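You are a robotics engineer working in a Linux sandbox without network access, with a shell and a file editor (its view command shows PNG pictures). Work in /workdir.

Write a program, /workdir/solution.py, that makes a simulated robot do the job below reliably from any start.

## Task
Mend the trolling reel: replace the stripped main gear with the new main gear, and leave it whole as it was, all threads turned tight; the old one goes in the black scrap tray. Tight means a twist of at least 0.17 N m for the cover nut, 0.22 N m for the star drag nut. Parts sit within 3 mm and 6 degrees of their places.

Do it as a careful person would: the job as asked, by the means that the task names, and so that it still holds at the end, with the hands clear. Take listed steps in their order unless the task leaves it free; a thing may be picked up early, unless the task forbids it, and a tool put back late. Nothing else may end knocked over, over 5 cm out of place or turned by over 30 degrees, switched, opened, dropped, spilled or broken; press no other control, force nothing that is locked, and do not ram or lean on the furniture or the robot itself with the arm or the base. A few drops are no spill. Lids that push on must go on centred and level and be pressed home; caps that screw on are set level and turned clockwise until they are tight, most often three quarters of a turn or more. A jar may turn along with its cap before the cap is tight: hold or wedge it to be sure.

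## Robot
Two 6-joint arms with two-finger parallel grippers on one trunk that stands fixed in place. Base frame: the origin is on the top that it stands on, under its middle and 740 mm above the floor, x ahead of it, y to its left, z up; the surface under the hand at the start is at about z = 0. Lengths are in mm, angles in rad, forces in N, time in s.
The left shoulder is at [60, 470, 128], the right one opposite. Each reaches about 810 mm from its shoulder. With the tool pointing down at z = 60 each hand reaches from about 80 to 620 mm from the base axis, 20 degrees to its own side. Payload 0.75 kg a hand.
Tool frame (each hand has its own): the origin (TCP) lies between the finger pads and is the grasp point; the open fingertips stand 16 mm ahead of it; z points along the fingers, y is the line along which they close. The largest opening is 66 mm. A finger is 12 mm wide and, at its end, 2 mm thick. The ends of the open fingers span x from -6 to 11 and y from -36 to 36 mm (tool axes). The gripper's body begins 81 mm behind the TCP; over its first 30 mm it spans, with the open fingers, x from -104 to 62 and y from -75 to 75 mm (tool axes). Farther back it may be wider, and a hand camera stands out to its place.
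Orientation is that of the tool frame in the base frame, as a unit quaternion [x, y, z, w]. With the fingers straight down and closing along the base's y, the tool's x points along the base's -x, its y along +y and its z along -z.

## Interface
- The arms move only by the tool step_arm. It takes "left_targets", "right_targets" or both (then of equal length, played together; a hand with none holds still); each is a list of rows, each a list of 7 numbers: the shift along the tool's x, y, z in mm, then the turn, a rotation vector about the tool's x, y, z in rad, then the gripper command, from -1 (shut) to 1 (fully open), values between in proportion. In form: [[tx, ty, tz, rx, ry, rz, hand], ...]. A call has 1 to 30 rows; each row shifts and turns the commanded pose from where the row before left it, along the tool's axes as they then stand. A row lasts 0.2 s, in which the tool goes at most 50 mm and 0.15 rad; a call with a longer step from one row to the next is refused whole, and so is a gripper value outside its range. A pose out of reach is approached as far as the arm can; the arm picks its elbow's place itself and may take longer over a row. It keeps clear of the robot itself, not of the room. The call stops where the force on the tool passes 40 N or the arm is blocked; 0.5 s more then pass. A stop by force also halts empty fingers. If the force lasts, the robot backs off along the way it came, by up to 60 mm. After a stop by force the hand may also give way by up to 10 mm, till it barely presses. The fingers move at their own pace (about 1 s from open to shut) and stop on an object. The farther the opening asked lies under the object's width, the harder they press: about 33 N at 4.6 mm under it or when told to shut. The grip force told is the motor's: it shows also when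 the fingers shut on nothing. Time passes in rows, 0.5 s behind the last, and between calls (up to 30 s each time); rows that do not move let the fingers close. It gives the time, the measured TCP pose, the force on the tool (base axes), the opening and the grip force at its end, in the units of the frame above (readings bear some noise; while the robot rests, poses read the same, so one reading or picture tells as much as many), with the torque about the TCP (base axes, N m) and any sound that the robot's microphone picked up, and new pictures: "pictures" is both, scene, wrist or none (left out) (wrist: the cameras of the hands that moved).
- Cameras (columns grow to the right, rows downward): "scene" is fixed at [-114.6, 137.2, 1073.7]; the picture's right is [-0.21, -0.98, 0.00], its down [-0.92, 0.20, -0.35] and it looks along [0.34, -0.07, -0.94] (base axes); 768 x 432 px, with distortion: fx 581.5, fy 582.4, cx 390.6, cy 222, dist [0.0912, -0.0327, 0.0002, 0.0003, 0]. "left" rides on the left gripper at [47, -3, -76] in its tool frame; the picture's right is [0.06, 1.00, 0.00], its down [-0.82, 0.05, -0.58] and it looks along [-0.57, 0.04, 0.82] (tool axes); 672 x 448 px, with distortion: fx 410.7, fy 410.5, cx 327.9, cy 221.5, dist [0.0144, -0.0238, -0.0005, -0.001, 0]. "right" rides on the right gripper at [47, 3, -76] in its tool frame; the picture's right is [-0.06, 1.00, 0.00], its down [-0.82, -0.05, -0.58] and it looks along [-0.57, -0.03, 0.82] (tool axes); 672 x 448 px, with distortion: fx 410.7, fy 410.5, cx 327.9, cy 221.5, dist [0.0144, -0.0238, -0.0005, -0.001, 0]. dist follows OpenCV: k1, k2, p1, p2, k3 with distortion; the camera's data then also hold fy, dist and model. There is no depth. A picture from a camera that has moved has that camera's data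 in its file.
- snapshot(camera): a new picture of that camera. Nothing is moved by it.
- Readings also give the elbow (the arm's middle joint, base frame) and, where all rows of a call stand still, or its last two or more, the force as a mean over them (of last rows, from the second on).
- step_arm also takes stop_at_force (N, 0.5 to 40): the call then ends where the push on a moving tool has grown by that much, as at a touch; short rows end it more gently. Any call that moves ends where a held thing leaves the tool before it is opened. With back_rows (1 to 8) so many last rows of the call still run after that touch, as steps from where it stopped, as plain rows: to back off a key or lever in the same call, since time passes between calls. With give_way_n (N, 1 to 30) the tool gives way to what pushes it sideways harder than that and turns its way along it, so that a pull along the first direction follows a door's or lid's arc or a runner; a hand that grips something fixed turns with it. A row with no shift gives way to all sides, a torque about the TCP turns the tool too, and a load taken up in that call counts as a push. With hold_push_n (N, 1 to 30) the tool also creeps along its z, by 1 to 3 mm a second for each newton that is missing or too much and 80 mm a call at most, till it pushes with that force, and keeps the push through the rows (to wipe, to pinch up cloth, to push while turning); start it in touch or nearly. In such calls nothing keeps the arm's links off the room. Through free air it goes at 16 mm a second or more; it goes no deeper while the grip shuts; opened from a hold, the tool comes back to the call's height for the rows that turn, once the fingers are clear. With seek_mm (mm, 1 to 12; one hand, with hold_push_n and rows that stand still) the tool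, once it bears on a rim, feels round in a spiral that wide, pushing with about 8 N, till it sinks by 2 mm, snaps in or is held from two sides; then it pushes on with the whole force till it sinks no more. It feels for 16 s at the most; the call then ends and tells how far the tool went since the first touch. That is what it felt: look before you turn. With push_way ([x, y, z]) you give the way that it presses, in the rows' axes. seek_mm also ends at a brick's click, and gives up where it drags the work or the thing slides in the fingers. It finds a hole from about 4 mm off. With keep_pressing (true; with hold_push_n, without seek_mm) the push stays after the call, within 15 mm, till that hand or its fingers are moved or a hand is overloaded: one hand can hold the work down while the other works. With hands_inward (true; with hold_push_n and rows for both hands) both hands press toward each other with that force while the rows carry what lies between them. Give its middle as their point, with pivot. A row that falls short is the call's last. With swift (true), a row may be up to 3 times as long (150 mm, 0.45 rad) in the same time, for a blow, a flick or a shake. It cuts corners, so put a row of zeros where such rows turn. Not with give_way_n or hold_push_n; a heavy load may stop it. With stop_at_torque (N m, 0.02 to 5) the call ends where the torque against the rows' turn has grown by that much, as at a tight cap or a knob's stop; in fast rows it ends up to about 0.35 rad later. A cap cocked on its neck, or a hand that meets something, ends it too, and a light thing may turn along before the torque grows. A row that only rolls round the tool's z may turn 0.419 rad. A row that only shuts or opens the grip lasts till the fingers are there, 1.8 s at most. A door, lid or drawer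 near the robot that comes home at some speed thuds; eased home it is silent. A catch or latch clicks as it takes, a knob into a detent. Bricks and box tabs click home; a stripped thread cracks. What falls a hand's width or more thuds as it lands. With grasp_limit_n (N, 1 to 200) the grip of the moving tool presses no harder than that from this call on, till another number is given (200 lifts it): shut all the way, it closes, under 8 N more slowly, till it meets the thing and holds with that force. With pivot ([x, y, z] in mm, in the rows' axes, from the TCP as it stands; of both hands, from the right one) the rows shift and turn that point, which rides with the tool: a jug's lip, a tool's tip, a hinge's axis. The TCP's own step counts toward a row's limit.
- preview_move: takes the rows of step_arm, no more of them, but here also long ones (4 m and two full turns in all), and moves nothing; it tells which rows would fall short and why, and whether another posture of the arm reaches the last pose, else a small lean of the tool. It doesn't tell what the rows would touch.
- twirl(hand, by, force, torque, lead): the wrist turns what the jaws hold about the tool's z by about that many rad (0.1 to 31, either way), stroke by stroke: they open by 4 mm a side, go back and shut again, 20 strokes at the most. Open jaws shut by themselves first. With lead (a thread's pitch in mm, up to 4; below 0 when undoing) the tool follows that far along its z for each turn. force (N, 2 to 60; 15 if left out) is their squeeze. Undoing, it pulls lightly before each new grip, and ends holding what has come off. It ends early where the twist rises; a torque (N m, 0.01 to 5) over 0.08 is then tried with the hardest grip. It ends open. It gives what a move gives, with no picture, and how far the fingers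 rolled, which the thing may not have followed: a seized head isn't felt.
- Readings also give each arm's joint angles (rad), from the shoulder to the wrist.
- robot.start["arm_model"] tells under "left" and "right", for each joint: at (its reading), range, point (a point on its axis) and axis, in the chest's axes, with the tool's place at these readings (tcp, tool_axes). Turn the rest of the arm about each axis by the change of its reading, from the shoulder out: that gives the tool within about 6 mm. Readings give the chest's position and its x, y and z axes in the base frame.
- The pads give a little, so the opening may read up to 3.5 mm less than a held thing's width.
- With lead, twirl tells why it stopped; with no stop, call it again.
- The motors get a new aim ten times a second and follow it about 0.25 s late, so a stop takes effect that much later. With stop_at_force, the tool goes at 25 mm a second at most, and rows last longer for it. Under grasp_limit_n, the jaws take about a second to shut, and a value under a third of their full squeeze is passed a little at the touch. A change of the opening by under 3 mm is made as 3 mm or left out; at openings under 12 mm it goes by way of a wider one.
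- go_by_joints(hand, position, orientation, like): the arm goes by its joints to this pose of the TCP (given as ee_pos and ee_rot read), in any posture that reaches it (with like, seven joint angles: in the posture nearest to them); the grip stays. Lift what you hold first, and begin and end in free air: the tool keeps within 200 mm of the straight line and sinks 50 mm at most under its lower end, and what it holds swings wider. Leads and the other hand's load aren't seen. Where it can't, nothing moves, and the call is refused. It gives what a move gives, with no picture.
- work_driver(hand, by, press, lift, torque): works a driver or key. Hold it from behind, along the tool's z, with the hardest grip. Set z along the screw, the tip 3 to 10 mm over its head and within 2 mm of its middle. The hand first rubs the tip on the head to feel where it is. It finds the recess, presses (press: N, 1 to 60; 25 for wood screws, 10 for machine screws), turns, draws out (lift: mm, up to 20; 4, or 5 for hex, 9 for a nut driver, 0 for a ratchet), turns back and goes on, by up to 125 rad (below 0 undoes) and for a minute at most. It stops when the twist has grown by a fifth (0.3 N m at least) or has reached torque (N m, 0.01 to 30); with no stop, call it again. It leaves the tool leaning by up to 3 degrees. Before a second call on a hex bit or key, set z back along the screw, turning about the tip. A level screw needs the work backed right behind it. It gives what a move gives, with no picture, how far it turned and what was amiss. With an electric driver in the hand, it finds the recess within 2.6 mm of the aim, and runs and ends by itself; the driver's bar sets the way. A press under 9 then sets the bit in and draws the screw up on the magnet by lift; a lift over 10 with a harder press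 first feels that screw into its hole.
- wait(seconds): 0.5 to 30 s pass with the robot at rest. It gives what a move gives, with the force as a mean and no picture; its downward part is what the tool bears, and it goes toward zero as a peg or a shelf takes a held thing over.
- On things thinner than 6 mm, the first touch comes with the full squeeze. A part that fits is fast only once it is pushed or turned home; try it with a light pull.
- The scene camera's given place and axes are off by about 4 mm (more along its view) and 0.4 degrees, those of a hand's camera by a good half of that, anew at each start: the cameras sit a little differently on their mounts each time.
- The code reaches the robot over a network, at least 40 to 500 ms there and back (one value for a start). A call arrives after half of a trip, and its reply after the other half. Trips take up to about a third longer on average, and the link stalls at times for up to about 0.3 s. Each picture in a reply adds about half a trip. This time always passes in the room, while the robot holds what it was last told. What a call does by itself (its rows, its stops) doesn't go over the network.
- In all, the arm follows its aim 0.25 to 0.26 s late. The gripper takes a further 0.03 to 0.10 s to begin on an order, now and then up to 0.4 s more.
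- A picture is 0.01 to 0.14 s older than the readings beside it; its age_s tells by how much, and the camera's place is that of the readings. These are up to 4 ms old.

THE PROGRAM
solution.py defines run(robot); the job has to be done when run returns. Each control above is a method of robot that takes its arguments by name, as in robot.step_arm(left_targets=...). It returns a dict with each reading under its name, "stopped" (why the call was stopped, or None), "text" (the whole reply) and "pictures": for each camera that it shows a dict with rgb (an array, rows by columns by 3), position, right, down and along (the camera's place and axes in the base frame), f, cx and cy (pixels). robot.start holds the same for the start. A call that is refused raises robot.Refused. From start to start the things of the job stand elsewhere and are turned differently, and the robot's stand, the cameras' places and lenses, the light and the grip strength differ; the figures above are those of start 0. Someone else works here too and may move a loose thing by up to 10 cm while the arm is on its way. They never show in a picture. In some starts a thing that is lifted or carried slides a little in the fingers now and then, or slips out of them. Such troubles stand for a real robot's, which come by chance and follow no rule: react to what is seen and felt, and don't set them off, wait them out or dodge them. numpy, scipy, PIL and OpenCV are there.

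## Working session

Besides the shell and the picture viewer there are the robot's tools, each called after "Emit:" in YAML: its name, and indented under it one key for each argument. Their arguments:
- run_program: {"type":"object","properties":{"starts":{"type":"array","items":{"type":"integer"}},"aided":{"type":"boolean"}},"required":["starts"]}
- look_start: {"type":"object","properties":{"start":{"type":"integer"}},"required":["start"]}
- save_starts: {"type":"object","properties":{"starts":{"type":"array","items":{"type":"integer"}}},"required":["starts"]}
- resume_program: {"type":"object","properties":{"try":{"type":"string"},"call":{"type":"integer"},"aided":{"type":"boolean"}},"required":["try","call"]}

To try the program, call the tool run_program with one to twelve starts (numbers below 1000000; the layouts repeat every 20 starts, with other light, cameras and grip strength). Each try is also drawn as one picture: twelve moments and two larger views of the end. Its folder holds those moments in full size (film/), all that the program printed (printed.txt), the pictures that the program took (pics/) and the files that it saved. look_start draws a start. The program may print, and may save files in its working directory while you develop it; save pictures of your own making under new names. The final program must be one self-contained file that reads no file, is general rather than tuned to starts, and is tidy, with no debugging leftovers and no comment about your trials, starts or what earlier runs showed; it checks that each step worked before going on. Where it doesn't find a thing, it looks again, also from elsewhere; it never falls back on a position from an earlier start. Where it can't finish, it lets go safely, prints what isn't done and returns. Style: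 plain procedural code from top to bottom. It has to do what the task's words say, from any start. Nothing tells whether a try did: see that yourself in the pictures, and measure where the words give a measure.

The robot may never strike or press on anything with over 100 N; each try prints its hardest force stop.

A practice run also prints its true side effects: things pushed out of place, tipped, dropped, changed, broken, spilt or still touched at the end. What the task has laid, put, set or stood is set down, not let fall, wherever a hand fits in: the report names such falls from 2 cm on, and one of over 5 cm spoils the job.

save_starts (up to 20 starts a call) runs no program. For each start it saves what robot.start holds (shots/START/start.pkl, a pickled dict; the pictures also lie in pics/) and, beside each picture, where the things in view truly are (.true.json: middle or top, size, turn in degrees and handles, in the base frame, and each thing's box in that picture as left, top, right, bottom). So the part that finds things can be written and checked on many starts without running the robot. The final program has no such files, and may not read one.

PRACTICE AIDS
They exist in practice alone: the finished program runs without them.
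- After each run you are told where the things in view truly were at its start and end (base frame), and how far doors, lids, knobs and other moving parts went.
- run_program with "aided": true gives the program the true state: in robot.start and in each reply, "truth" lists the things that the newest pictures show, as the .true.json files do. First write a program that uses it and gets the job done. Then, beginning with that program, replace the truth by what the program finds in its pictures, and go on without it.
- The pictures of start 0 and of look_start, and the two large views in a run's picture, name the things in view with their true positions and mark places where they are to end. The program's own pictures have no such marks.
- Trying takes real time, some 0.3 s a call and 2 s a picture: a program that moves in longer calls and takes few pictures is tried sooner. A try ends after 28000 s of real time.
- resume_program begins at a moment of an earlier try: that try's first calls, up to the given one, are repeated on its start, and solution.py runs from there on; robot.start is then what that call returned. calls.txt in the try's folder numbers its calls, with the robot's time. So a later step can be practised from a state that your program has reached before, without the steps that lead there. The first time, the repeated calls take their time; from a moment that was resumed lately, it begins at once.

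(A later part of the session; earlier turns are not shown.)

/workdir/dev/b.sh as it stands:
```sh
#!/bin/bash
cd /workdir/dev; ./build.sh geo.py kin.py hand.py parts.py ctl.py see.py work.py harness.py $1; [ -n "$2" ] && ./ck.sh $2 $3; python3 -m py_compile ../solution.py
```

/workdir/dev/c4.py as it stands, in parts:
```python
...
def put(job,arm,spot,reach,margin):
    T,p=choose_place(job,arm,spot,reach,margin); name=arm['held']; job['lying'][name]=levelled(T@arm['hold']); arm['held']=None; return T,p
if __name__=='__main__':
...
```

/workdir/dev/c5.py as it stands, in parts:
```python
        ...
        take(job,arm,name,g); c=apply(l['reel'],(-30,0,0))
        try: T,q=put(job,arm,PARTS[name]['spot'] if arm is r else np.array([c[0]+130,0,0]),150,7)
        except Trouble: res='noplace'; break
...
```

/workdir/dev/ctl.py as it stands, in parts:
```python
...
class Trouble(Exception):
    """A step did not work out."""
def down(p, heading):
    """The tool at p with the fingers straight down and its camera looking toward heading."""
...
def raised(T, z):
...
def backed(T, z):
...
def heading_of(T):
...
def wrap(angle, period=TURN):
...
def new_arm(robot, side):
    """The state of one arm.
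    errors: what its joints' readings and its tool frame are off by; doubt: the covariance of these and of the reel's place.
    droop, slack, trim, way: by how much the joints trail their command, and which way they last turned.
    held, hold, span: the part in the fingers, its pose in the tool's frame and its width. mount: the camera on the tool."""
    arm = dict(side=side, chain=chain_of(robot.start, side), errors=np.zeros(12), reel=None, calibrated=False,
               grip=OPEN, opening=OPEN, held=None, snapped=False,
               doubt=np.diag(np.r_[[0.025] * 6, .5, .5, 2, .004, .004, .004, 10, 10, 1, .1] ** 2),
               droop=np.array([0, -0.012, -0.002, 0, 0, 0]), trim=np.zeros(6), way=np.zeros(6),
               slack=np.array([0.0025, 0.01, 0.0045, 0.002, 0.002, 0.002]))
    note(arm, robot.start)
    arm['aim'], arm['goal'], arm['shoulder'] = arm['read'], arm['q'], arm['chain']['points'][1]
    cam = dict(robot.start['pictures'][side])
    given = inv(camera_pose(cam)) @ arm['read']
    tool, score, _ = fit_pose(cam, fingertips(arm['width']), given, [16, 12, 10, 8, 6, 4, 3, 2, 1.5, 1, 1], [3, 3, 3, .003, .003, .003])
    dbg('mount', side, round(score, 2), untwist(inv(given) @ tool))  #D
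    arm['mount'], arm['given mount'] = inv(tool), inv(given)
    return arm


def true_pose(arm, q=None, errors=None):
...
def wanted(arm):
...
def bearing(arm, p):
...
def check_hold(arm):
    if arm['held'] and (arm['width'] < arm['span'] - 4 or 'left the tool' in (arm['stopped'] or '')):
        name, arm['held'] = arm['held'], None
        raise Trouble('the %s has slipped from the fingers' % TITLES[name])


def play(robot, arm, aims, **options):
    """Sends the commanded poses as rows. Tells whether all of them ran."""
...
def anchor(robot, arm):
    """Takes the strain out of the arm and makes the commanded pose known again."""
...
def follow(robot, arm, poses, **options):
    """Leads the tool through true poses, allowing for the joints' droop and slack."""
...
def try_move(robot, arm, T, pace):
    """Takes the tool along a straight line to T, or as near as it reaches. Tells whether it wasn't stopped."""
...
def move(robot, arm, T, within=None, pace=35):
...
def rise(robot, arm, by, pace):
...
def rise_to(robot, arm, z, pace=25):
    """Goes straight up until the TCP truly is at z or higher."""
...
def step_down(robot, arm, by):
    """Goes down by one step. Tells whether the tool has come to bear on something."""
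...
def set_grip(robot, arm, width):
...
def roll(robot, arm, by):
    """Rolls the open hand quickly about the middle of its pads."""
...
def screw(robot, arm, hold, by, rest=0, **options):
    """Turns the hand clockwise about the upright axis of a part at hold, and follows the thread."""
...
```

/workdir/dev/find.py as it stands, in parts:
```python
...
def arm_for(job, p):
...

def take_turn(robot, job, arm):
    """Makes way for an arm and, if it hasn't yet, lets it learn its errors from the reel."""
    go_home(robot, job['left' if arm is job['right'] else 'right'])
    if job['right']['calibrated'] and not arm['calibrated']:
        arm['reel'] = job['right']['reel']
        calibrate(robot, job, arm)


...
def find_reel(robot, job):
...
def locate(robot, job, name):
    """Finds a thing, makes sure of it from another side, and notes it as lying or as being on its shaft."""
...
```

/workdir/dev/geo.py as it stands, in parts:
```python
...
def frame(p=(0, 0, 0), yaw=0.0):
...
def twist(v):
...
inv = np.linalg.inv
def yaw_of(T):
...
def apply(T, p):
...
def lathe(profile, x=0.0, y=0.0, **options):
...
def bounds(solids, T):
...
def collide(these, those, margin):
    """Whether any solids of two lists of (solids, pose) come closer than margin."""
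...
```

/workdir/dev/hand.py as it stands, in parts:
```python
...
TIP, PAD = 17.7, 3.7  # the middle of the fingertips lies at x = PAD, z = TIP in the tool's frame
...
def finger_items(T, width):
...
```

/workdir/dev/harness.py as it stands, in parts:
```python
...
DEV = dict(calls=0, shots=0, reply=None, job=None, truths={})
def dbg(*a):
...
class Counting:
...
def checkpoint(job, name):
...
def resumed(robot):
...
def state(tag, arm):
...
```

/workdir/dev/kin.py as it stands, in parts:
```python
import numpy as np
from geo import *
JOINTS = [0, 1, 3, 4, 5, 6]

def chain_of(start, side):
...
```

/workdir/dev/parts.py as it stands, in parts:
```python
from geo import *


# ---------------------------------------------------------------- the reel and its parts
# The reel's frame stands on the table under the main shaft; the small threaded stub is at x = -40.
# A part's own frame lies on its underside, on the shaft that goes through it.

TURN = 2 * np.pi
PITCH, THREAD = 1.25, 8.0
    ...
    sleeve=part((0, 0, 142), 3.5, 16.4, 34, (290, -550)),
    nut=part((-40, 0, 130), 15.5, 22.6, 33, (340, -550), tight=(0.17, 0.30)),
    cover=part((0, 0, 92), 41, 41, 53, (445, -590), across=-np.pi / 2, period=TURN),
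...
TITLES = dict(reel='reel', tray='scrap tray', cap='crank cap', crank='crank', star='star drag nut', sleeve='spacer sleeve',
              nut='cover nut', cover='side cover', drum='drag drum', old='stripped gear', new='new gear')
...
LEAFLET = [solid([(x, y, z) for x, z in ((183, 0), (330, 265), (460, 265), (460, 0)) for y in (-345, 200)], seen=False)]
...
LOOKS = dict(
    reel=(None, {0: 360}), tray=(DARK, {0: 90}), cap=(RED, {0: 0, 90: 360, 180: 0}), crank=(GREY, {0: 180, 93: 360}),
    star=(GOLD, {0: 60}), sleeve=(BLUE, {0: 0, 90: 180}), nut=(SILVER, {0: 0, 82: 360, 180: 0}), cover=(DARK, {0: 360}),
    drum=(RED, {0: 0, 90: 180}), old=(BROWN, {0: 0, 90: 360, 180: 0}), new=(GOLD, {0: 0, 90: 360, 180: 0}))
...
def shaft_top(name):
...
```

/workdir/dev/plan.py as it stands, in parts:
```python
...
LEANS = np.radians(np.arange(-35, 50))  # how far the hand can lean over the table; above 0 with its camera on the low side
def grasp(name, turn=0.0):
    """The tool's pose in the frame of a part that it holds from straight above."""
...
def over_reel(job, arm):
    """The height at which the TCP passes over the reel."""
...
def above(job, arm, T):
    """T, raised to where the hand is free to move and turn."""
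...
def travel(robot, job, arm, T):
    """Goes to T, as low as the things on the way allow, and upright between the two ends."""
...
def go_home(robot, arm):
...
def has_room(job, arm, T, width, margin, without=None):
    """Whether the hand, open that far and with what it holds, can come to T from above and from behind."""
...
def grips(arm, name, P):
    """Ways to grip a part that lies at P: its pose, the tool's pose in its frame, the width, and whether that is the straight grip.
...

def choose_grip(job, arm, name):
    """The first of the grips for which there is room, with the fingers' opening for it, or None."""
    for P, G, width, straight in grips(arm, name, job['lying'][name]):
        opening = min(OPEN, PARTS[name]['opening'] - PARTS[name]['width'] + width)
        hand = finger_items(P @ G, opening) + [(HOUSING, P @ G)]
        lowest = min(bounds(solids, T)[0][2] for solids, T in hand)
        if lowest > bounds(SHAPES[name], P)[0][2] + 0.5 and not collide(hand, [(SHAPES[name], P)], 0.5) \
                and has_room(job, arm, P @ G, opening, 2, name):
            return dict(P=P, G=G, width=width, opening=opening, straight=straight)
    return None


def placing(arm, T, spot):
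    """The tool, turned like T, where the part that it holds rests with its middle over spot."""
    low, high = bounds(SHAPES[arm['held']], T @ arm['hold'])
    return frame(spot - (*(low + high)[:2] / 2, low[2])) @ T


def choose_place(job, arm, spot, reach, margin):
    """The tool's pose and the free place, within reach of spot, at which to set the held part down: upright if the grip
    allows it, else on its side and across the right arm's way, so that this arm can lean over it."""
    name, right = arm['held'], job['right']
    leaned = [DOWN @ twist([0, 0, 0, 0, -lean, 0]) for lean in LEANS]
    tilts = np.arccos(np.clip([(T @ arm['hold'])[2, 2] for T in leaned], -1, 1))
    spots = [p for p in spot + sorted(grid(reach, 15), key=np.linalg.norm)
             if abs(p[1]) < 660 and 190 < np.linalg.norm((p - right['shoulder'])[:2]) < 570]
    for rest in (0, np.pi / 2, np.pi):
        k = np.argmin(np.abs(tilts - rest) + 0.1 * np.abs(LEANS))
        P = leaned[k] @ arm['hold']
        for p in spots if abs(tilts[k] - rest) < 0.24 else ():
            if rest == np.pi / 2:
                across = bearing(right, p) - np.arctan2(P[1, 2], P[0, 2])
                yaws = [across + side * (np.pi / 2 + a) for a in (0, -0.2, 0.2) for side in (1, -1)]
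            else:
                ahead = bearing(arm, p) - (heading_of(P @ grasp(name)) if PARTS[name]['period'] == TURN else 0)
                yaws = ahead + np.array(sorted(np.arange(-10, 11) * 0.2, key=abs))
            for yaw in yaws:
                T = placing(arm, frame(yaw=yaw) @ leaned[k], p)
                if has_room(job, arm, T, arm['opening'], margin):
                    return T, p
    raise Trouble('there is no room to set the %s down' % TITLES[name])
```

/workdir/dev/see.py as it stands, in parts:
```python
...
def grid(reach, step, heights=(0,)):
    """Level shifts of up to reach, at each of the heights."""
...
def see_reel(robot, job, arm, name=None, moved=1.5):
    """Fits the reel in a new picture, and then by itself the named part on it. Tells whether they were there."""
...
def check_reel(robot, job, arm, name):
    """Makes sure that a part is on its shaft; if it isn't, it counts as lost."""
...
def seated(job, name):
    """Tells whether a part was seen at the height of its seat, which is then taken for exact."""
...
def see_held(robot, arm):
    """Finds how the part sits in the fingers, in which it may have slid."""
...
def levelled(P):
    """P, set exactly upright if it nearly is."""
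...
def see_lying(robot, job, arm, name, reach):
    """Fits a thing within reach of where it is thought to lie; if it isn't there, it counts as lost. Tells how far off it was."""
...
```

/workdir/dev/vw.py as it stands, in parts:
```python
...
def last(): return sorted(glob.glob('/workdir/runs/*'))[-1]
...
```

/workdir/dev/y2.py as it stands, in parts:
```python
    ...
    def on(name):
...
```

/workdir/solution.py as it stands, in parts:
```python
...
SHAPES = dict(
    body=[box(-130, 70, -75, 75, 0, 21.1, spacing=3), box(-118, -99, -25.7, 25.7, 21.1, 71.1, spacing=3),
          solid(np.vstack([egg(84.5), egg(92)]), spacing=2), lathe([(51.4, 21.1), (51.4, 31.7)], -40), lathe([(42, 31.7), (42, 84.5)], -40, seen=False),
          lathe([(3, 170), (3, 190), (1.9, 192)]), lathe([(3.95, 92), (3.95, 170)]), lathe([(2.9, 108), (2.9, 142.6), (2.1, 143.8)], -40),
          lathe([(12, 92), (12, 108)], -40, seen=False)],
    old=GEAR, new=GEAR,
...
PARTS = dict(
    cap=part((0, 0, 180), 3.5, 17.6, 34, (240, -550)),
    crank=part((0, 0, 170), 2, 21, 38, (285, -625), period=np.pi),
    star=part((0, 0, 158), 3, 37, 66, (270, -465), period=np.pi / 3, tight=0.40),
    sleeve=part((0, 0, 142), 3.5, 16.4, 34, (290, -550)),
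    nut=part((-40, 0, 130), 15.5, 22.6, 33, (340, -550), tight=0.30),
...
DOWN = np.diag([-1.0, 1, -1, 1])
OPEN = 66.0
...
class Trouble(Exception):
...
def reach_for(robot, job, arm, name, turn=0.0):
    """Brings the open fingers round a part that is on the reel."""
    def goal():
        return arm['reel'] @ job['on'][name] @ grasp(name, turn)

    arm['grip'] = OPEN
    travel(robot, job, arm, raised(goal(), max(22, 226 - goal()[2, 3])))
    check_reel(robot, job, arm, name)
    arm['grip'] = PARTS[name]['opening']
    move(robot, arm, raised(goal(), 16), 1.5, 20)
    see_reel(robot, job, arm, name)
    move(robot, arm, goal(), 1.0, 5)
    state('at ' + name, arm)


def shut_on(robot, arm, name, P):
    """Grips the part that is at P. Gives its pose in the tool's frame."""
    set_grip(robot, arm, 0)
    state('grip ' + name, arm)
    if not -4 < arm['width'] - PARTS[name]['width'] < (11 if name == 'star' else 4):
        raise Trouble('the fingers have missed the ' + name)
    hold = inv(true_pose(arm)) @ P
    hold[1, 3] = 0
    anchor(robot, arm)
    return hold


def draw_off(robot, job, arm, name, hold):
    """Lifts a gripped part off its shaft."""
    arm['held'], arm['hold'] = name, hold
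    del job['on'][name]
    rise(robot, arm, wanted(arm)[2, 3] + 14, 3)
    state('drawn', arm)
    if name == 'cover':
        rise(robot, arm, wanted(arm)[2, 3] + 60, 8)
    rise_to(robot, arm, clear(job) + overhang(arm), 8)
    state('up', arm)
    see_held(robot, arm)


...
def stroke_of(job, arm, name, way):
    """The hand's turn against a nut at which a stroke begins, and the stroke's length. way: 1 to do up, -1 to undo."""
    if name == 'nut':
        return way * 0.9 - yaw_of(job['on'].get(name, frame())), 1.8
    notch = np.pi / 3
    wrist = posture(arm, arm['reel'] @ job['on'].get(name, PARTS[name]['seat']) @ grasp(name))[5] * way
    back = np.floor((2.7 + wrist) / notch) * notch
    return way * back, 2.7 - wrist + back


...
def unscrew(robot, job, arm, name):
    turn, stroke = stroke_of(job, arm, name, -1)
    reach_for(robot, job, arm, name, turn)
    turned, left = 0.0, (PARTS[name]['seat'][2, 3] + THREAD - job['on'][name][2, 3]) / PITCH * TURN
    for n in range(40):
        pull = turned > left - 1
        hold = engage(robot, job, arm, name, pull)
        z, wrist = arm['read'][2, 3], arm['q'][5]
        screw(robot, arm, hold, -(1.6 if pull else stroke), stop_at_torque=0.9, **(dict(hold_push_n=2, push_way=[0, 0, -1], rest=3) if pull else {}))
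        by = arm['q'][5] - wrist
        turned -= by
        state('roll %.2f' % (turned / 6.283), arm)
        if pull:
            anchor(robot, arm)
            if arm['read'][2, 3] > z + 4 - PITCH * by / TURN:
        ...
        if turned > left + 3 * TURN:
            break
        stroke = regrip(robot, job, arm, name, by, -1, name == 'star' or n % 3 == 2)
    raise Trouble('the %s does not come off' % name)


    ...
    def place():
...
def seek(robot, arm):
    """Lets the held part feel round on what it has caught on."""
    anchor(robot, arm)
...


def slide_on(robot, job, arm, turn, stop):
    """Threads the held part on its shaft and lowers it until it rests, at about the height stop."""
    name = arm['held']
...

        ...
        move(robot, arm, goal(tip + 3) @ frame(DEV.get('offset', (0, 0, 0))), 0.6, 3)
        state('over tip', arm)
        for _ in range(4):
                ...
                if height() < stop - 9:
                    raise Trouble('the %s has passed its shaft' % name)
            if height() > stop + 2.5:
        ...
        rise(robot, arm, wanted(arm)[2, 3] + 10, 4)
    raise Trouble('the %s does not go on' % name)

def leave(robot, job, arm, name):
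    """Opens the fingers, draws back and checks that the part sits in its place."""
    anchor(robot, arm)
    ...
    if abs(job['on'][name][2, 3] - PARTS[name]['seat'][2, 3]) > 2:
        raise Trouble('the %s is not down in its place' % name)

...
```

```bash
cd /workdir/dev && python3 - <<'E'
s=open('plan.py').read()
a=s.index('def choose_grip'); b=s.index('def placing')
s=s[:a]+'''def choose_grip(job, arm, name):
    """The first of the grips for which there is room, if need be with little to spare, or None."""
    part = PARTS[name]
    for spare, margin in ((part['opening'] - part['width'], 2), (9 + 8 * (name == 'star'), 0)):
        for P, G, width, straight in grips(arm, name, job['lying'][name]):
            opening = min(OPEN, width + spare)
            hand = finger_items(P @ G, opening) + [(HOUSING, P @ G)]
            lowest = min(bounds(solids, T)[0][2] for solids, T in hand)
            if lowest > bounds(SHAPES[name], P)[0][2] + 0.5 and not collide(hand, [(SHAPES[name], P)], 0.5) \\
                    and has_room(job, arm, P @ G, opening, margin, name):
                return dict(P=P, G=G, width=width, opening=opening, straight=straight)
    return None


def best_rest(hold):
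    """The least tilt (upright, on its side, upside down) in which a part so held can be set down, and the hand's lean for it."""
    leaned = [DOWN @ twist([0, 0, 0, 0, -lean, 0]) for lean in LEANS]
    tilts = np.arccos(np.clip([(T @ hold)[2, 2] for T in leaned], -1, 1))
    for rest in (0, np.pi / 2, np.pi):
        k = np.argmin(np.abs(tilts - rest) + 0.1 * np.abs(LEANS))
        if abs(tilts[k] - rest) < 0.24:
            break
    return rest, leaned[k]


'''+s[b:]
a=s.index('def choose_place')
s=s[:a]+'''def choose_place(job, arm, spot, reach, margin):
    """The tool's pose and the free place, within reach of spot, at which to set the held part down. That is upright if the
    grip allows it, and else so that the right hand can take it again and turn it further."""
    def goes_on(P):
        grip = choose_grip(dict(job, lying={**job['lying'], name: P}), dict(right, held=None), name)
        return grip and (grip['straight'] or best_rest(inv(grip['G']))[0] < rest)

    name, right = arm['held'], job['right']
    rest, leaned = best_rest(arm['hold'])
    P = leaned @ arm['hold']
    for p in spot + sorted(grid(reach, 30 if rest else 15), key=np.linalg.norm):
        if abs(p[1]) > 660 or not 190 < np.linalg.norm((p - right['shoulder'])[:2]) < 570:
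            continue
        if rest == np.pi / 2:
            yaws = bearing(right, p) - np.arctan2(P[1, 2], P[0, 2]) + np.array([1.6, -1.6, 1.2, -1.2])
        else:
            yaws = bearing(arm, p) - heading_of(P @ grasp(name)) * (name == 'cover') + np.array(sorted(np.arange(-10, 11) * 0.2, key=abs))
        for yaw in yaws:
            T = placing(arm, frame(yaw=yaw) @ leaned, p)
            if has_room(job, arm, T, arm['opening'], margin):
                if goes_on(levelled(T @ arm['hold'])):
                    return T, p
                if rest != np.pi / 2:
                    break
    raise Trouble('there is no room to set the %s down' % TITLES[name])
'''
open('plan.py','w').write(s)
s=open('c5.py').read()
s=s.replace("0,0]),150,7)","0,0]),240,7)")
open('c5.py','w').write(s)
E
export OMP_NUM_THREADS=1 OPENBLAS_NUM_THREADS=1; (timeout 500 python3 c5.py 1 60 & timeout 500 python3 c5.py 2 60; wait)
```

```text
19 sleeve 90 reel [-156.   81.    9.] [215. 119.   9.] noplace l-20 1s
5 old 0 park [246. 347.   0.] [ 455. -397.    0.] nogrip 1s
17 nut 180 way [482. 121.  25.] [ 345. -487.   25.] noplace r0 7s
15 cap 90 reel [154. -28.  10.] [ 119. -147.   10.] nogrip 1s
8 sleeve 90 reel [-46. -23. 139.] [170. -44. 139.] nogrip 0s
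5 cap 180 reel [98. 27. 18.] [ 166. -196.   18.] nogrip 2s
19 nut 82 way [ 83. -22.  10.] [ 129. -127.   10.] nogrip 0s
0 old 180 reel [  49. -109.   18.] [ 174. -141.   18.] noplace r-29 7s
12 cap 180 park [506.   7.  18.] [ 305. -584.   18.] noplace r-33 10s
15 cap 180 reel [39. 95. 18.] [277. -89.  18.] noplace r-15 >179 r-33 11s
7 cap 180 way [484. -71.  18.] [ 238. -508.   18.] noplace r-33 12s
14 nut 82 park [417.  28.  10.] [ 309. -493.   10.] nogrip 0s
12 old 180 way [265.  66.  18.] [ 313. -336.   18.] noplace r-33 4s
5 cap 180 way [98. 45. 18.] [ 183. -199.   18.] nogrip 2s
18 nut 180 reel [122.  71.  25.] [ 274. -202.   25.] noplace r0 6s
16 crank 93 reel [-145.   84.   12.] [264. 120.  12.] nogrip 0s
12 cap 180 reel [ 23. -63.  39.] [ 137. -126.   39.] noplace r-33 8s
13 cap 180 way [197.  47.  22.] [ 200. -222.   22.] noplace r-33 10s
1 cap 180 reel [ -30. -114.   18.] [110. -37.  18.] noplace r-33 8s
0 sleeve 90 reel [ 5. 59. 30.] [286.  -9.  30.] nogrip 0s
[('park', 'nogrip', 0, 2), ('park', 'ok', 0, 10), ('park', 'ok', 1, 4), ('park', 'ok', 2, 2), ('reel', 'nogrip', 0, 4), ('reel', 'noplace', 0, 5), ('reel', 'ok', 0, 4), ('reel', 'ok', 1, 5), ('reel', 'ok', 2, 4), ('way', 'nogrip', 0, 1), ('way', 'noplace', 0, 1), ('way', 'ok', 0, 7), ('way', 'ok', 1, 7), ('way', 'ok', 2, 4)]
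13 cap 180 reel [-143.  106.   18.] [265. 117.  18.] noplace r9 >179 r-33 11s
7 old 180 way [116.  45.  18.] [ 255. -123.   18.] noplace r-29 8s
[('park', 'noplace', 0, 1), ('park', 'ok', 0, 7), ('park', 'ok', 1, 5), ('park', 'ok', 2, 4), ('reel', 'nogrip', 0, 1), ('reel', 'noplace', 1, 2), ('reel', 'ok', 0, 3), ('reel', 'ok', 1, 13), ('reel', 'ok', 2, 2), ('way', 'nogrip', 0, 1), ('way', 'noplace', 0, 4), ('way', 'ok', 0, 7), ('way', 'ok', 1, 6), ('way', 'ok', 2, 4)]
```

```bash
cd /workdir/dev && python3 - <<'E'
s=open('parts.py').read()
s=s.replace("tight=(0.17, 0.30)),","tight=(0.17, 0.30), pinches=[(0, 20.5, 22.6), (0, 6, 13.8)]),")
open('parts.py','w').write(s)
s=open('plan.py').read()
s=s.replace("if goes_on(levelled(T @ arm['hold'])):","if goes_on(settled(name, T @ arm['hold'])):")
a=s.index('def choose_place')
s=s[:a]+'''def settled(name, P):
    """The pose into which a part that is let go at P drops."""
    tilt, way = np.arccos(np.clip(P[2, 2], -1, 1)), np.arctan2(P[1, 2], P[0, 2])
    rest = min(np.radians(list(LOOKS[name][1])), key=lambda a: abs(a - tilt))
    Q = frame(yaw=way) @ twist([0, 0, 0, 0, rest - tilt, 0]) @ frame(yaw=-way) @ P
    (low, high), (new_low, new_high) = bounds(SHAPES[name], P), bounds(SHAPES[name], Q)
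    return frame((*(low + high - new_low - new_high)[:2] / 2, low[2] - new_low[2])) @ Q


'''+s[a:]
open('plan.py','w').write(s)
s=open('c4.py').read()
s=s.replace("levelled(T@arm['hold'])","settled(name,T@arm['hold'])")
open('c4.py','w').write(s)
E
cat > work.py <<'E'
from find import *


# ---------------------------------------------------------------- picking up and setting down

def shut_on(robot, arm, name, P, width):
    """Grips the part that is at P where it is that wide. Gives its pose in the tool's frame."""
    set_grip(robot, arm, 0)
    state('grip ' + name, arm)  #D
    if not -4 < arm['width'] - width < (11 if name == 'star' else 4):
        raise Trouble('the fingers have missed the ' + TITLES[name])
    hold = inv(true_pose(arm)) @ P
    pinch = apply(inv(hold), (PAD, 0, TIP - 4.5))
    axis = (0, 0, pinch[2]) if abs(pinch[0]) < 25 else (np.sign(pinch[0]) * 46.5, 0, pinch[2])
    hold[1, 3] -= apply(hold, axis)[1]
    arm['span'] = min(width, arm['width'])
    anchor(robot, arm)
    return hold


def open_up(robot, arm):
    anchor(robot, arm)
    arm['held'] = None
    set_grip(robot, arm, max(arm['grip'], arm['opening']))


def pick_up(robot, job, arm, name):
    """Picks up a part that lies about. Tells whether it is held from straight above."""
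    arm['grip'] = OPEN
    for _ in range(3):
        grip = choose_grip(job, arm, name)
        if grip is None:
            raise Trouble('the hand has no room to take the ' + TITLES[name])
        job['lying'][name], G = grip['P'], grip['G']
        dbg('GRIP', arm['side'], name, grip['straight'], 'lean', np.degrees(np.arcsin(-(grip['P'] @ G)[2, 0])).round(), grip['opening'])  #D
        arm['grip'] = arm['opening'] = grip['opening']
        travel(robot, job, arm, backed(grip['P'] @ G, 55))
        if see_lying(robot, job, arm, name, 30) < 8:
            break
    move(robot, arm, backed(job['lying'][name] @ G, 22), 1.5, 15)
    see_lying(robot, job, arm, name, 6)
    move(robot, arm, job['lying'][name] @ G, 0.9, 6)
    arm['hold'], arm['held'] = shut_on(robot, arm, name, job['lying'].pop(name), grip['width']), name
    rise(robot, arm, 4, 2)
    move(robot, arm, backed(wanted(arm), 20 if grip['straight'] else 50), pace=6)
    return grip['straight']


def set_down(robot, job, arm, T, spot):
    """Lowers the held part onto spot with the hand turned like T, feeling for the table, and lets go of it there."""
    name = arm['held']
    travel(robot, job, arm, raised(T, 40))
    see_held(robot, arm)
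    move(robot, arm, raised(placing(arm, T, spot), 36), 3)
    height = 36
    while height > -14 and not step_down(robot, arm, 7 if height > 13 else 2.5):
        height = bounds(SHAPES[name], true_pose(arm) @ arm['hold'])[0][2] - spot[2]
    dbg('set', name, round(height, 1))  #D
    if not -14 < height < 13:
        job['barred'].append(([lathe([(15, 0), (15, 30)], seen=False)], frame(spot)))
        raise Trouble('the %s does not come to rest on the table' % TITLES[name])
    job['lying'][name] = settled(name, true_pose(arm) @ arm['hold'])
    open_up(robot, arm)
    move(robot, arm, backed(wanted(arm), 45), pace=10)
    see_lying(robot, job, arm, name, 15)


def lay_aside(robot, job, arm):
    """Sets the held part down on a free place. The left hand takes it to where the right one reaches."""
    spot = PARTS[arm['held']]['spot'] if arm is job['right'] else np.array([apply(arm['reel'], (-30, 0, 0))[0] + 130, 0, 0])
    set_down(robot, job, arm, *choose_place(job, arm, spot, 240, 7))


# ---------------------------------------------------------------- taking parts off the reel

STAR_PLAY = 41.0


def reach_for(robot, job, arm, name, turn=0.0):
    """Brings the open fingers round a part that is on the reel."""
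    def goal():
        seated(job, name)
        return arm['reel'] @ job['on'][name] @ grasp(name, turn)

    arm['grip'] = OPEN
    travel(robot, job, arm, raised(goal(), max(22, 226 - goal()[2, 3])))
    check_reel(robot, job, arm, name)
    arm['grip'] = arm['opening'] = PARTS[name]['opening']
    move(robot, arm, raised(goal(), 16), 1.5, 20)
    see_reel(robot, job, arm, name)
    move(robot, arm, goal(), 1.0, 5)
    state('at ' + name, arm)  #D


def draw_off(robot, job, arm, name, hold):
    """Lifts a gripped part off its shaft."""
    arm['held'], arm['hold'] = name, hold
    del job['on'][name]
    rise(robot, arm, 14, 3)
    state('drawn', arm)  #D
    rise_to(robot, arm, over_reel(job, arm), 8)
    see_held(robot, arm)


def pull_off(robot, job, arm, name):
    reach_for(robot, job, arm, name)
    draw_off(robot, job, arm, name, shut_on(robot, arm, name, arm['reel'] @ job['on'][name], PARTS[name]['width']))


def stroke_of(job, arm, name, way):
    """The hand's turn against a nut at which a stroke begins, and the stroke's length. way: 1 to do up, -1 to undo."""
    if name == 'nut':
        return way * 0.9 - yaw_of(job['on'].get(name, frame())), 1.8
    notch = PARTS[name]['period']
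    wrist = way * wrap(bearing(arm, arm['reel'][:3, 3]) - heading_of(arm['reel'] @ job['on'].get(name, frame()) @ grasp(name)))
    back = np.floor((2.7 + wrist) / notch) * notch
    return way * back, 2.7 - wrist + back


def regrip(robot, job, arm, name, by, way, sight):
    """Lets go of a nut that has turned clockwise by that much and goes back for the next stroke. Gives that stroke's length."""
    seat = PARTS[name]['seat']
    P = job['on'][name] @ frame((0, 0, -PITCH * by / TURN), -by if name == 'star' else 0)
    P[2, 3] = np.clip(P[2, 3], seat[2, 3], seat[2, 3] + THREAD)
    job['on'][name] = P
    turn, stroke = stroke_of(job, arm, name, way)
    set_grip(robot, arm, PARTS[name]['opening'])
    roll(robot, arm, wrap(bearing(arm, (arm['reel'] @ P)[:3, 3]) - heading_of(arm['reel'] @ P @ grasp(name, turn))) - arm['goal'][5])
    if sight:
        check_reel(robot, job, arm, name)
    move(robot, arm, arm['reel'] @ job['on'][name] @ grasp(name, turn), 1.3)
    return stroke


def engage(robot, job, arm, name, firm):
    """Closes on a nut for a stroke. The star is driven with some play unless it must be held firmly."""
    P = arm['reel'] @ job['on'][name]
    if firm or name != 'star':
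        return shut_on(robot, arm, name, P, PARTS[name]['width'])
    set_grip(robot, arm, STAR_PLAY)
    return inv(wanted(arm)) @ P


def unscrew(robot, job, arm, name):
    """Turns a nut off its thread, pulling lightly over the last turn, and lifts it off once it comes free."""
    turn, stroke = stroke_of(job, arm, name, -1)
    reach_for(robot, job, arm, name, turn)
    left = (PARTS[name]['seat'][2, 3] + THREAD - job['on'][name][2, 3]) / PITCH * TURN
    for n in range(45):
        pull = left < 1
        hold = engage(robot, job, arm, name, pull)
        z, wrist = arm['read'][2, 3], arm['q'][5]
        if pull:
            screw(robot, arm, hold, -1.6, 3, stop_at_torque=0.9, hold_push_n=2, push_way=[0, 0, -1])
            anchor(robot, arm)
        else:
            screw(robot, arm, hold, -stroke, stop_at_torque=0.9)
        by = arm['q'][5] - wrist
        left += by
        state('roll %.2f' % (left / TURN), arm)  #D
        if pull and arm['read'][2, 3] > z + 4 - PITCH * by / TURN:
            return draw_off(robot, job, arm, name, hold)
        if left < -3 * TURN:
            break
        stroke = regrip(robot, job, arm, name, by, -1, name == 'star' or n % 3 == 2)
    raise Trouble('the %s does not come off' % TITLES[name])


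def fetch(robot, job, name):
    """Gets a part into the right hand, held from straight above, wherever and however it is."""
    right = job['right']
    for _ in range(6):
        if name not in job['on'] and name not in job['lying']:
            locate(robot, job, name)
        if name in job['on']:
            take_turn(robot, job, right)
            return (unscrew if PARTS[name]['tight'] else pull_off)(robot, job, right, name)
        arm = arm_for(job, job['lying'][name][:3, 3])
        if choose_grip(job, arm, name) is None:
            arm = other_arm(job, arm)
        take_turn(robot, job, arm)
        if pick_up(robot, job, arm, name) and arm is right:
            return None
        lay_aside(robot, job, arm)
    raise Trouble('the %s can not be stood up' % TITLES[name])


# ---------------------------------------------------------------- putting parts on the reel

def seek(robot, arm):
    """Lets the held part feel round on what it has caught on."""
    anchor(robot, arm)
    play(robot, arm, [arm['aim']] * 3, hold_push_n=4, seek_mm=3)
    state('SEEK', arm)  #D
    anchor(robot, arm)


def slide_on(robot, job, arm, turn, stop):
    """Threads the held part on its shaft and lowers it until it rests, at about the height stop."""
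    def goal(z):
        return arm['reel'] @ frame((*PARTS[name]['seat'][:2, 3], z), turn) @ inv(arm['hold'])

    def height():
        return (inv(arm['reel']) @ true_pose(arm) @ arm['hold'])[2, 3]

    name = arm['held']
    tip = shaft_top(name) - (38 if name == 'cover' else 0)
    travel(robot, job, arm, raised(goal(0), over_reel(job, arm) + 8 - goal(0)[2, 3]))
    for _ in range(3):
        move(robot, arm, goal(tip + 14), 1.5, 10)
        see_held(robot, arm)
        if name not in ('new', 'cover'):  # these two hide the reel
            see_reel(robot, job, arm, moved=1.0)
        move(robot, arm, goal(tip + 3), 0.6, 3)
        state('over tip', arm)  #D
        for _ in range(4):
            while not step_down(robot, arm, 2 if height() > tip - 3 else 7 if height() > stop + 12 else 2.5):
                if height() < stop - 9:
                    raise Trouble('the %s has passed its shaft' % TITLES[name])
            if height() > stop + 2.5:
                see_held(robot, arm)
            dbg('rests', name, round(height() - stop, 1))  #D
            if height() < stop + 2.5:
                return
            seek(robot, arm)
        if height() < tip - 4:
            return
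        rise(robot, arm, 10, 4)
    raise Trouble('the %s does not go on' % TITLES[name])


def leave(robot, job, arm, name):
    """Opens the fingers, draws back and checks that the part sits in its place."""
    open_up(robot, arm)
    rise(robot, arm, 20, 6)
    rise_to(robot, arm, 226, 15)
    set_grip(robot, arm, OPEN)
    check_reel(robot, job, arm, name)
    if not seated(job, name):
        raise Trouble('the %s is not down in its place' % TITLES[name])
    if name == 'crank' and abs(wrap(yaw_of(job['on'][name]), np.pi)) > 0.06:
        raise Trouble('the crank sits askew')


def press_home(robot, arm):
    for _ in range(12):
        if arm['snapped'] or not follow(robot, arm, [raised(wanted(arm), -2)]):
            break
        state('press', arm)  #D


def put_on(robot, job, arm, name):
    seat, arm['snapped'] = PARTS[name]['seat'], False
    slide_on(robot, job, arm, 0, seat[2, 3] + (name == 'cap'))
    if name == 'cap':
        press_home(robot, arm)
    job['on'][name] = seat
    leave(robot, job, arm, name)
    if name == 'cap' and not arm['snapped']:
        raise Trouble('the crank cap has not snapped home')


def tighten(robot, arm, hold, aim, running):
    """Turns on in small steps until the twist beyond the running one reaches aim, or the pads slip. Gives the twist reached."""
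    twists = []
    for _ in range(12):
        screw(robot, arm, hold, 0.05)
        state('tight', arm)  #D
        twists.append(arm['torque'][2] - running)
        if sum(t > aim for t in twists) == 2:
            break
    return sorted(twists)[-2]


def screw_on(robot, job, arm, name):
    """Sets a nut on its thread, runs it down until the twist rises, and tightens it."""
    seat, (needed, aim) = PARTS[name]['seat'], PARTS[name]['tight']
    turn, stroke = stroke_of(job, arm, name, 1)
    slide_on(robot, job, arm, turn, seat[2, 3] + THREAD)
    job['on'][name], hold, arm['held'] = raised(seat, THREAD) @ frame(yaw=turn if name == 'star' else 0), arm['hold'], None
    anchor(robot, arm)
    turned, running, reached, snug = 0.0, [], [], False
    for n in range(45):
        starting, wrist = job['on'][name][2, 3] > seat[2, 3] + THREAD - 1, arm['q'][5]
        if snug:
            reached.append(tighten(robot, arm, hold, aim, np.median(running or [0.05])))
            snug = reached[-1] > 0.1
        elif screw(robot, arm, hold, stroke, stop_at_torque=0.15, **(dict(hold_push_n=2) if starting else {})):
            running.append(arm['torque'][2])
        else:
            snug = True
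        if starting:
            anchor(robot, arm)
        by = arm['q'][5] - wrist
        turned += by
        state('roll %.2f %s' % (turned / TURN, np.round(reached, 2)), arm)  #D
        if snug and reached and (reached[-1] > 0.85 * aim or sum(t > 0.1 for t in reached) == 3) or turned > 12 * TURN:
            break
        stroke = regrip(robot, job, arm, name, by, 1, snug or name == 'star' or n % 3 == 2)
        hold = engage(robot, job, arm, name, snug or job['on'][name][2, 3] > seat[2, 3] + THREAD - 1)
    job['on'][name] = job['on'][name] @ frame(yaw=-by if name == 'star' else 0)
    leave(robot, job, arm, name)
    dbg('TIGHT', name, np.round(reached, 2), round(turned / TURN, 2))  #D
    if max(reached, default=0) < needed or turned < 4 * TURN:
        raise Trouble('the %s is not tight' % TITLES[name])
E
cat > main.py <<'E'
from work import *


# ---------------------------------------------------------------- the job

def survey(robot, job, name):
    find_reel(robot, job)
    job['barred'] = [(LEAFLET, frame(apply(job['right']['reel'], (-30, 0, 0))))]
    locate(robot, job, 'tray')


def take_off(robot, job, name):
    fetch(robot, job, name)
    lay_aside(robot, job, job['right'])


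def scrap(robot, job, name):
    """Lays a part in the scrap tray, after a last look at the tray from above it."""
    def aim():
        spot = job['lying']['tray'][:3, 3] + (0, 0, 4)
        return choose_place(dict(job, barred=job['barred'][:1]), arm, spot, 20, 1)

    arm = job['right']
    if 'tray' not in job['lying']:
        locate(robot, job, 'tray')
    fetch(robot, job, name)
    travel(robot, job, arm, raised(aim()[0], 60))
    see_lying(robot, job, arm, 'tray', 20)
    set_down(robot, job, arm, *aim())
    see_lying(robot, job, arm, 'tray', 10)
    low, high = bounds(SHAPES[name], inv(job['lying']['tray']) @ job['lying'][name])
    if max(*-low[:2], *high[:2]) > 68 or high[2] > 32:
        raise Trouble('the %s does not lie in the scrap tray' % TITLES[name])


def put_back(robot, job, name):
    fetch(robot, job, name)
    (screw_on if PARTS[name]['tight'] else put_on)(robot, job, job['right'], name)


def free_hands(robot, job):
    """After a mishap: lays aside what a hand still holds, opens the fingers and lifts the hands."""
    for arm in (job['left'], job['right']):
        anchor(robot, arm)
        if arm['held']:
            lay_aside(robot, job, arm)
        open_up(robot, arm)
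        if arm['read'][2, 3] < 200:
            try_move(robot, arm, backed(wanted(arm), 40), 8)
        rise_to(robot, arm, 245, 15)
        set_grip(robot, arm, OPEN)


def find_reel_again(robot, job):
    """Makes sure that the reel still stands where it stood."""
    right = job['right']
    if right['calibrated']:
        take_turn(robot, job, right)
        move(robot, right, right['reel'] @ down((20, 0, 255), np.pi))
        if see_reel(robot, job, right) or see_reel(robot, job, right, moved=12):
            return
    job['last']['reel'] = right['reel'][:3, 3]
    find_reel(robot, job)


def attempt(robot, job, step, name):
    """Does one step, starting it afresh after a mishap. Tells whether it got done."""
    for tries in range(5):
        try:
            if tries:
                free_hands(robot, job)
            if tries and step is not survey:
                find_reel_again(robot, job)
            step(robot, job, name)
            return True
        except (Trouble, robot.Refused) as trouble:
            print('Mishap: %s.' % trouble)
            dbg('TROUBLE', trouble, true_pose(job['right'])[:3, 3])  #D
            for arm in (job['left'], job['right']):
                if arm['slipped']:
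                    job['last'][arm['slipped']], arm['slipped'] = true_pose(arm)[:3, 3], None
    return False


def withdraw(robot, job):
    try:
        free_hands(robot, job)
        go_home(robot, job['left'])
        go_home(robot, job['right'])
    except (Trouble, robot.Refused) as trouble:
        print('The hands could not be drawn back: %s.' % trouble)


STEPS = ([(survey, 'reel', 'find the %s and the scrap tray')]
         + [(take_off, name, 'take off the %s') for name in ('cap', 'crank', 'star', 'sleeve', 'nut', 'cover', 'drum')]
         + [(scrap, 'old', 'put the %s in the scrap tray')]
         + [(put_back, name, 'fit the %s') for name in ('new', 'drum', 'cover', 'nut', 'sleeve', 'star', 'crank', 'cap')])


def run(robot):
    robot = Counting(robot)  #D
    # on: the parts on the reel, in its frame. lying: things on the table. last: where a lost thing was last. barred: space to keep out of.
    job = dict(on={name: PARTS[name]['seat'] for name in PARTS if name != 'new'}, lying={}, last={}, barred=[],
               left=new_arm(robot, 'left'), right=new_arm(robot, 'right'))
    job = DEV['job'] = resumed(robot) or job  #D
    for k, (step, name, _) in enumerate(STEPS):
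        if skip(job, k): continue  #D
        if not attempt(robot, job, step, name):
            print('Not done: %s.' % '; '.join(words % TITLES[thing] for _, thing, words in STEPS[k:]))
            break
        job['done'] = k + 1; checkpoint(job, step.__name__ + ' ' + name)  #D
    else:
        print('The reel is mended.')
    withdraw(robot, job)
E
python3 - <<'E'
s=open('ctl.py').read()
s=s.replace("""        name, arm['held'] = arm['held'], None
        raise Trouble('the %s has slipped from the fingers' % TITLES[name])""","""        arm['slipped'], arm['held'] = arm['held'], None
        raise Trouble('the %s has slipped from the fingers' % TITLES[arm['slipped']])""").replace("held=None, snapped=False,","held=None, slipped=None, snapped=False,")
open('ctl.py','w').write(s)
s=open('find.py').read()
s=s.replace("""    go_home(robot, job['left' if arm is job['right'] else 'right'])""","""    go_home(robot, other_arm(job, arm))""").replace("def take_turn(","""def other_arm(job, arm):
    return job['left' if arm is job['right'] else 'right']


def take_turn(""")
open('find.py','w').write(s)
s=open('kin.py').read()
s=s.replace("import numpy as np\nfrom geo import *\nJOINTS = [0, 1, 3, 4, 5, 6]\n","from geo import *\n\n\n# ---------------------------------------------------------------- the arms' kinematics\n\nJOINTS = [0, 1, 3, 4, 5, 6]  # of the seven readings, those that are real joints\n").replace("\n\ndef ","\n\n\ndef ")
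open('kin.py','w').write(s)
E
export OMP_NUM_THREADS=1 OPENBLAS_NUM_THREADS=1; (timeout 500 python3 c5.py 1 60 & timeout 500 python3 c5.py 2 60; wait)
```

```text
19 sleeve 90 reel [-156.   81.    9.] [215. 119.   9.] noplace l-20 1s
8 sleeve 90 reel [-46. -23. 139.] [170. -44. 139.] nogrip 0s
5 old 0 park [246. 347.   0.] [ 455. -397.    0.] nogrip 1s
15 cap 90 reel [154. -28.  10.] [ 119. -147.   10.] nogrip 1s
5 cap 180 reel [98. 27. 18.] [ 166. -196.   18.] nogrip 2s
19 nut 82 way [ 83. -22.  10.] [ 129. -127.   10.] nogrip 0s
5 cap 180 way [98. 45. 18.] [ 183. -199.   18.] nogrip 2s
16 crank 93 reel [-145.   84.   12.] [264. 120.  12.] nogrip 0s
0 sleeve 90 reel [ 5. 59. 30.] [286.  -9.  30.] nogrip 0s
[('park', 'nogrip', 0, 1), ('park', 'ok', 0, 10), ('park', 'ok', 1, 4), ('park', 'ok', 2, 3), ('reel', 'nogrip', 0, 4), ('reel', 'noplace', 0, 1), ('reel', 'ok', 0, 4), ('reel', 'ok', 1, 5), ('reel', 'ok', 2, 7), ('reel', 'ok', 3, 1), ('way', 'nogrip', 0, 1), ('way', 'ok', 0, 7), ('way', 'ok', 1, 7), ('way', 'ok', 2, 5)]
[('park', 'ok', 0, 7), ('park', 'ok', 1, 5), ('park', 'ok', 2, 5), ('reel', 'nogrip', 0, 1), ('reel', 'ok', 0, 3), ('reel', 'ok', 1, 13), ('reel', 'ok', 2, 2), ('reel', 'ok', 3, 2), ('way', 'nogrip', 0, 1), ('way', 'ok', 0, 7), ('way', 'ok', 1, 6), ('way', 'ok', 2, 8)]
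```

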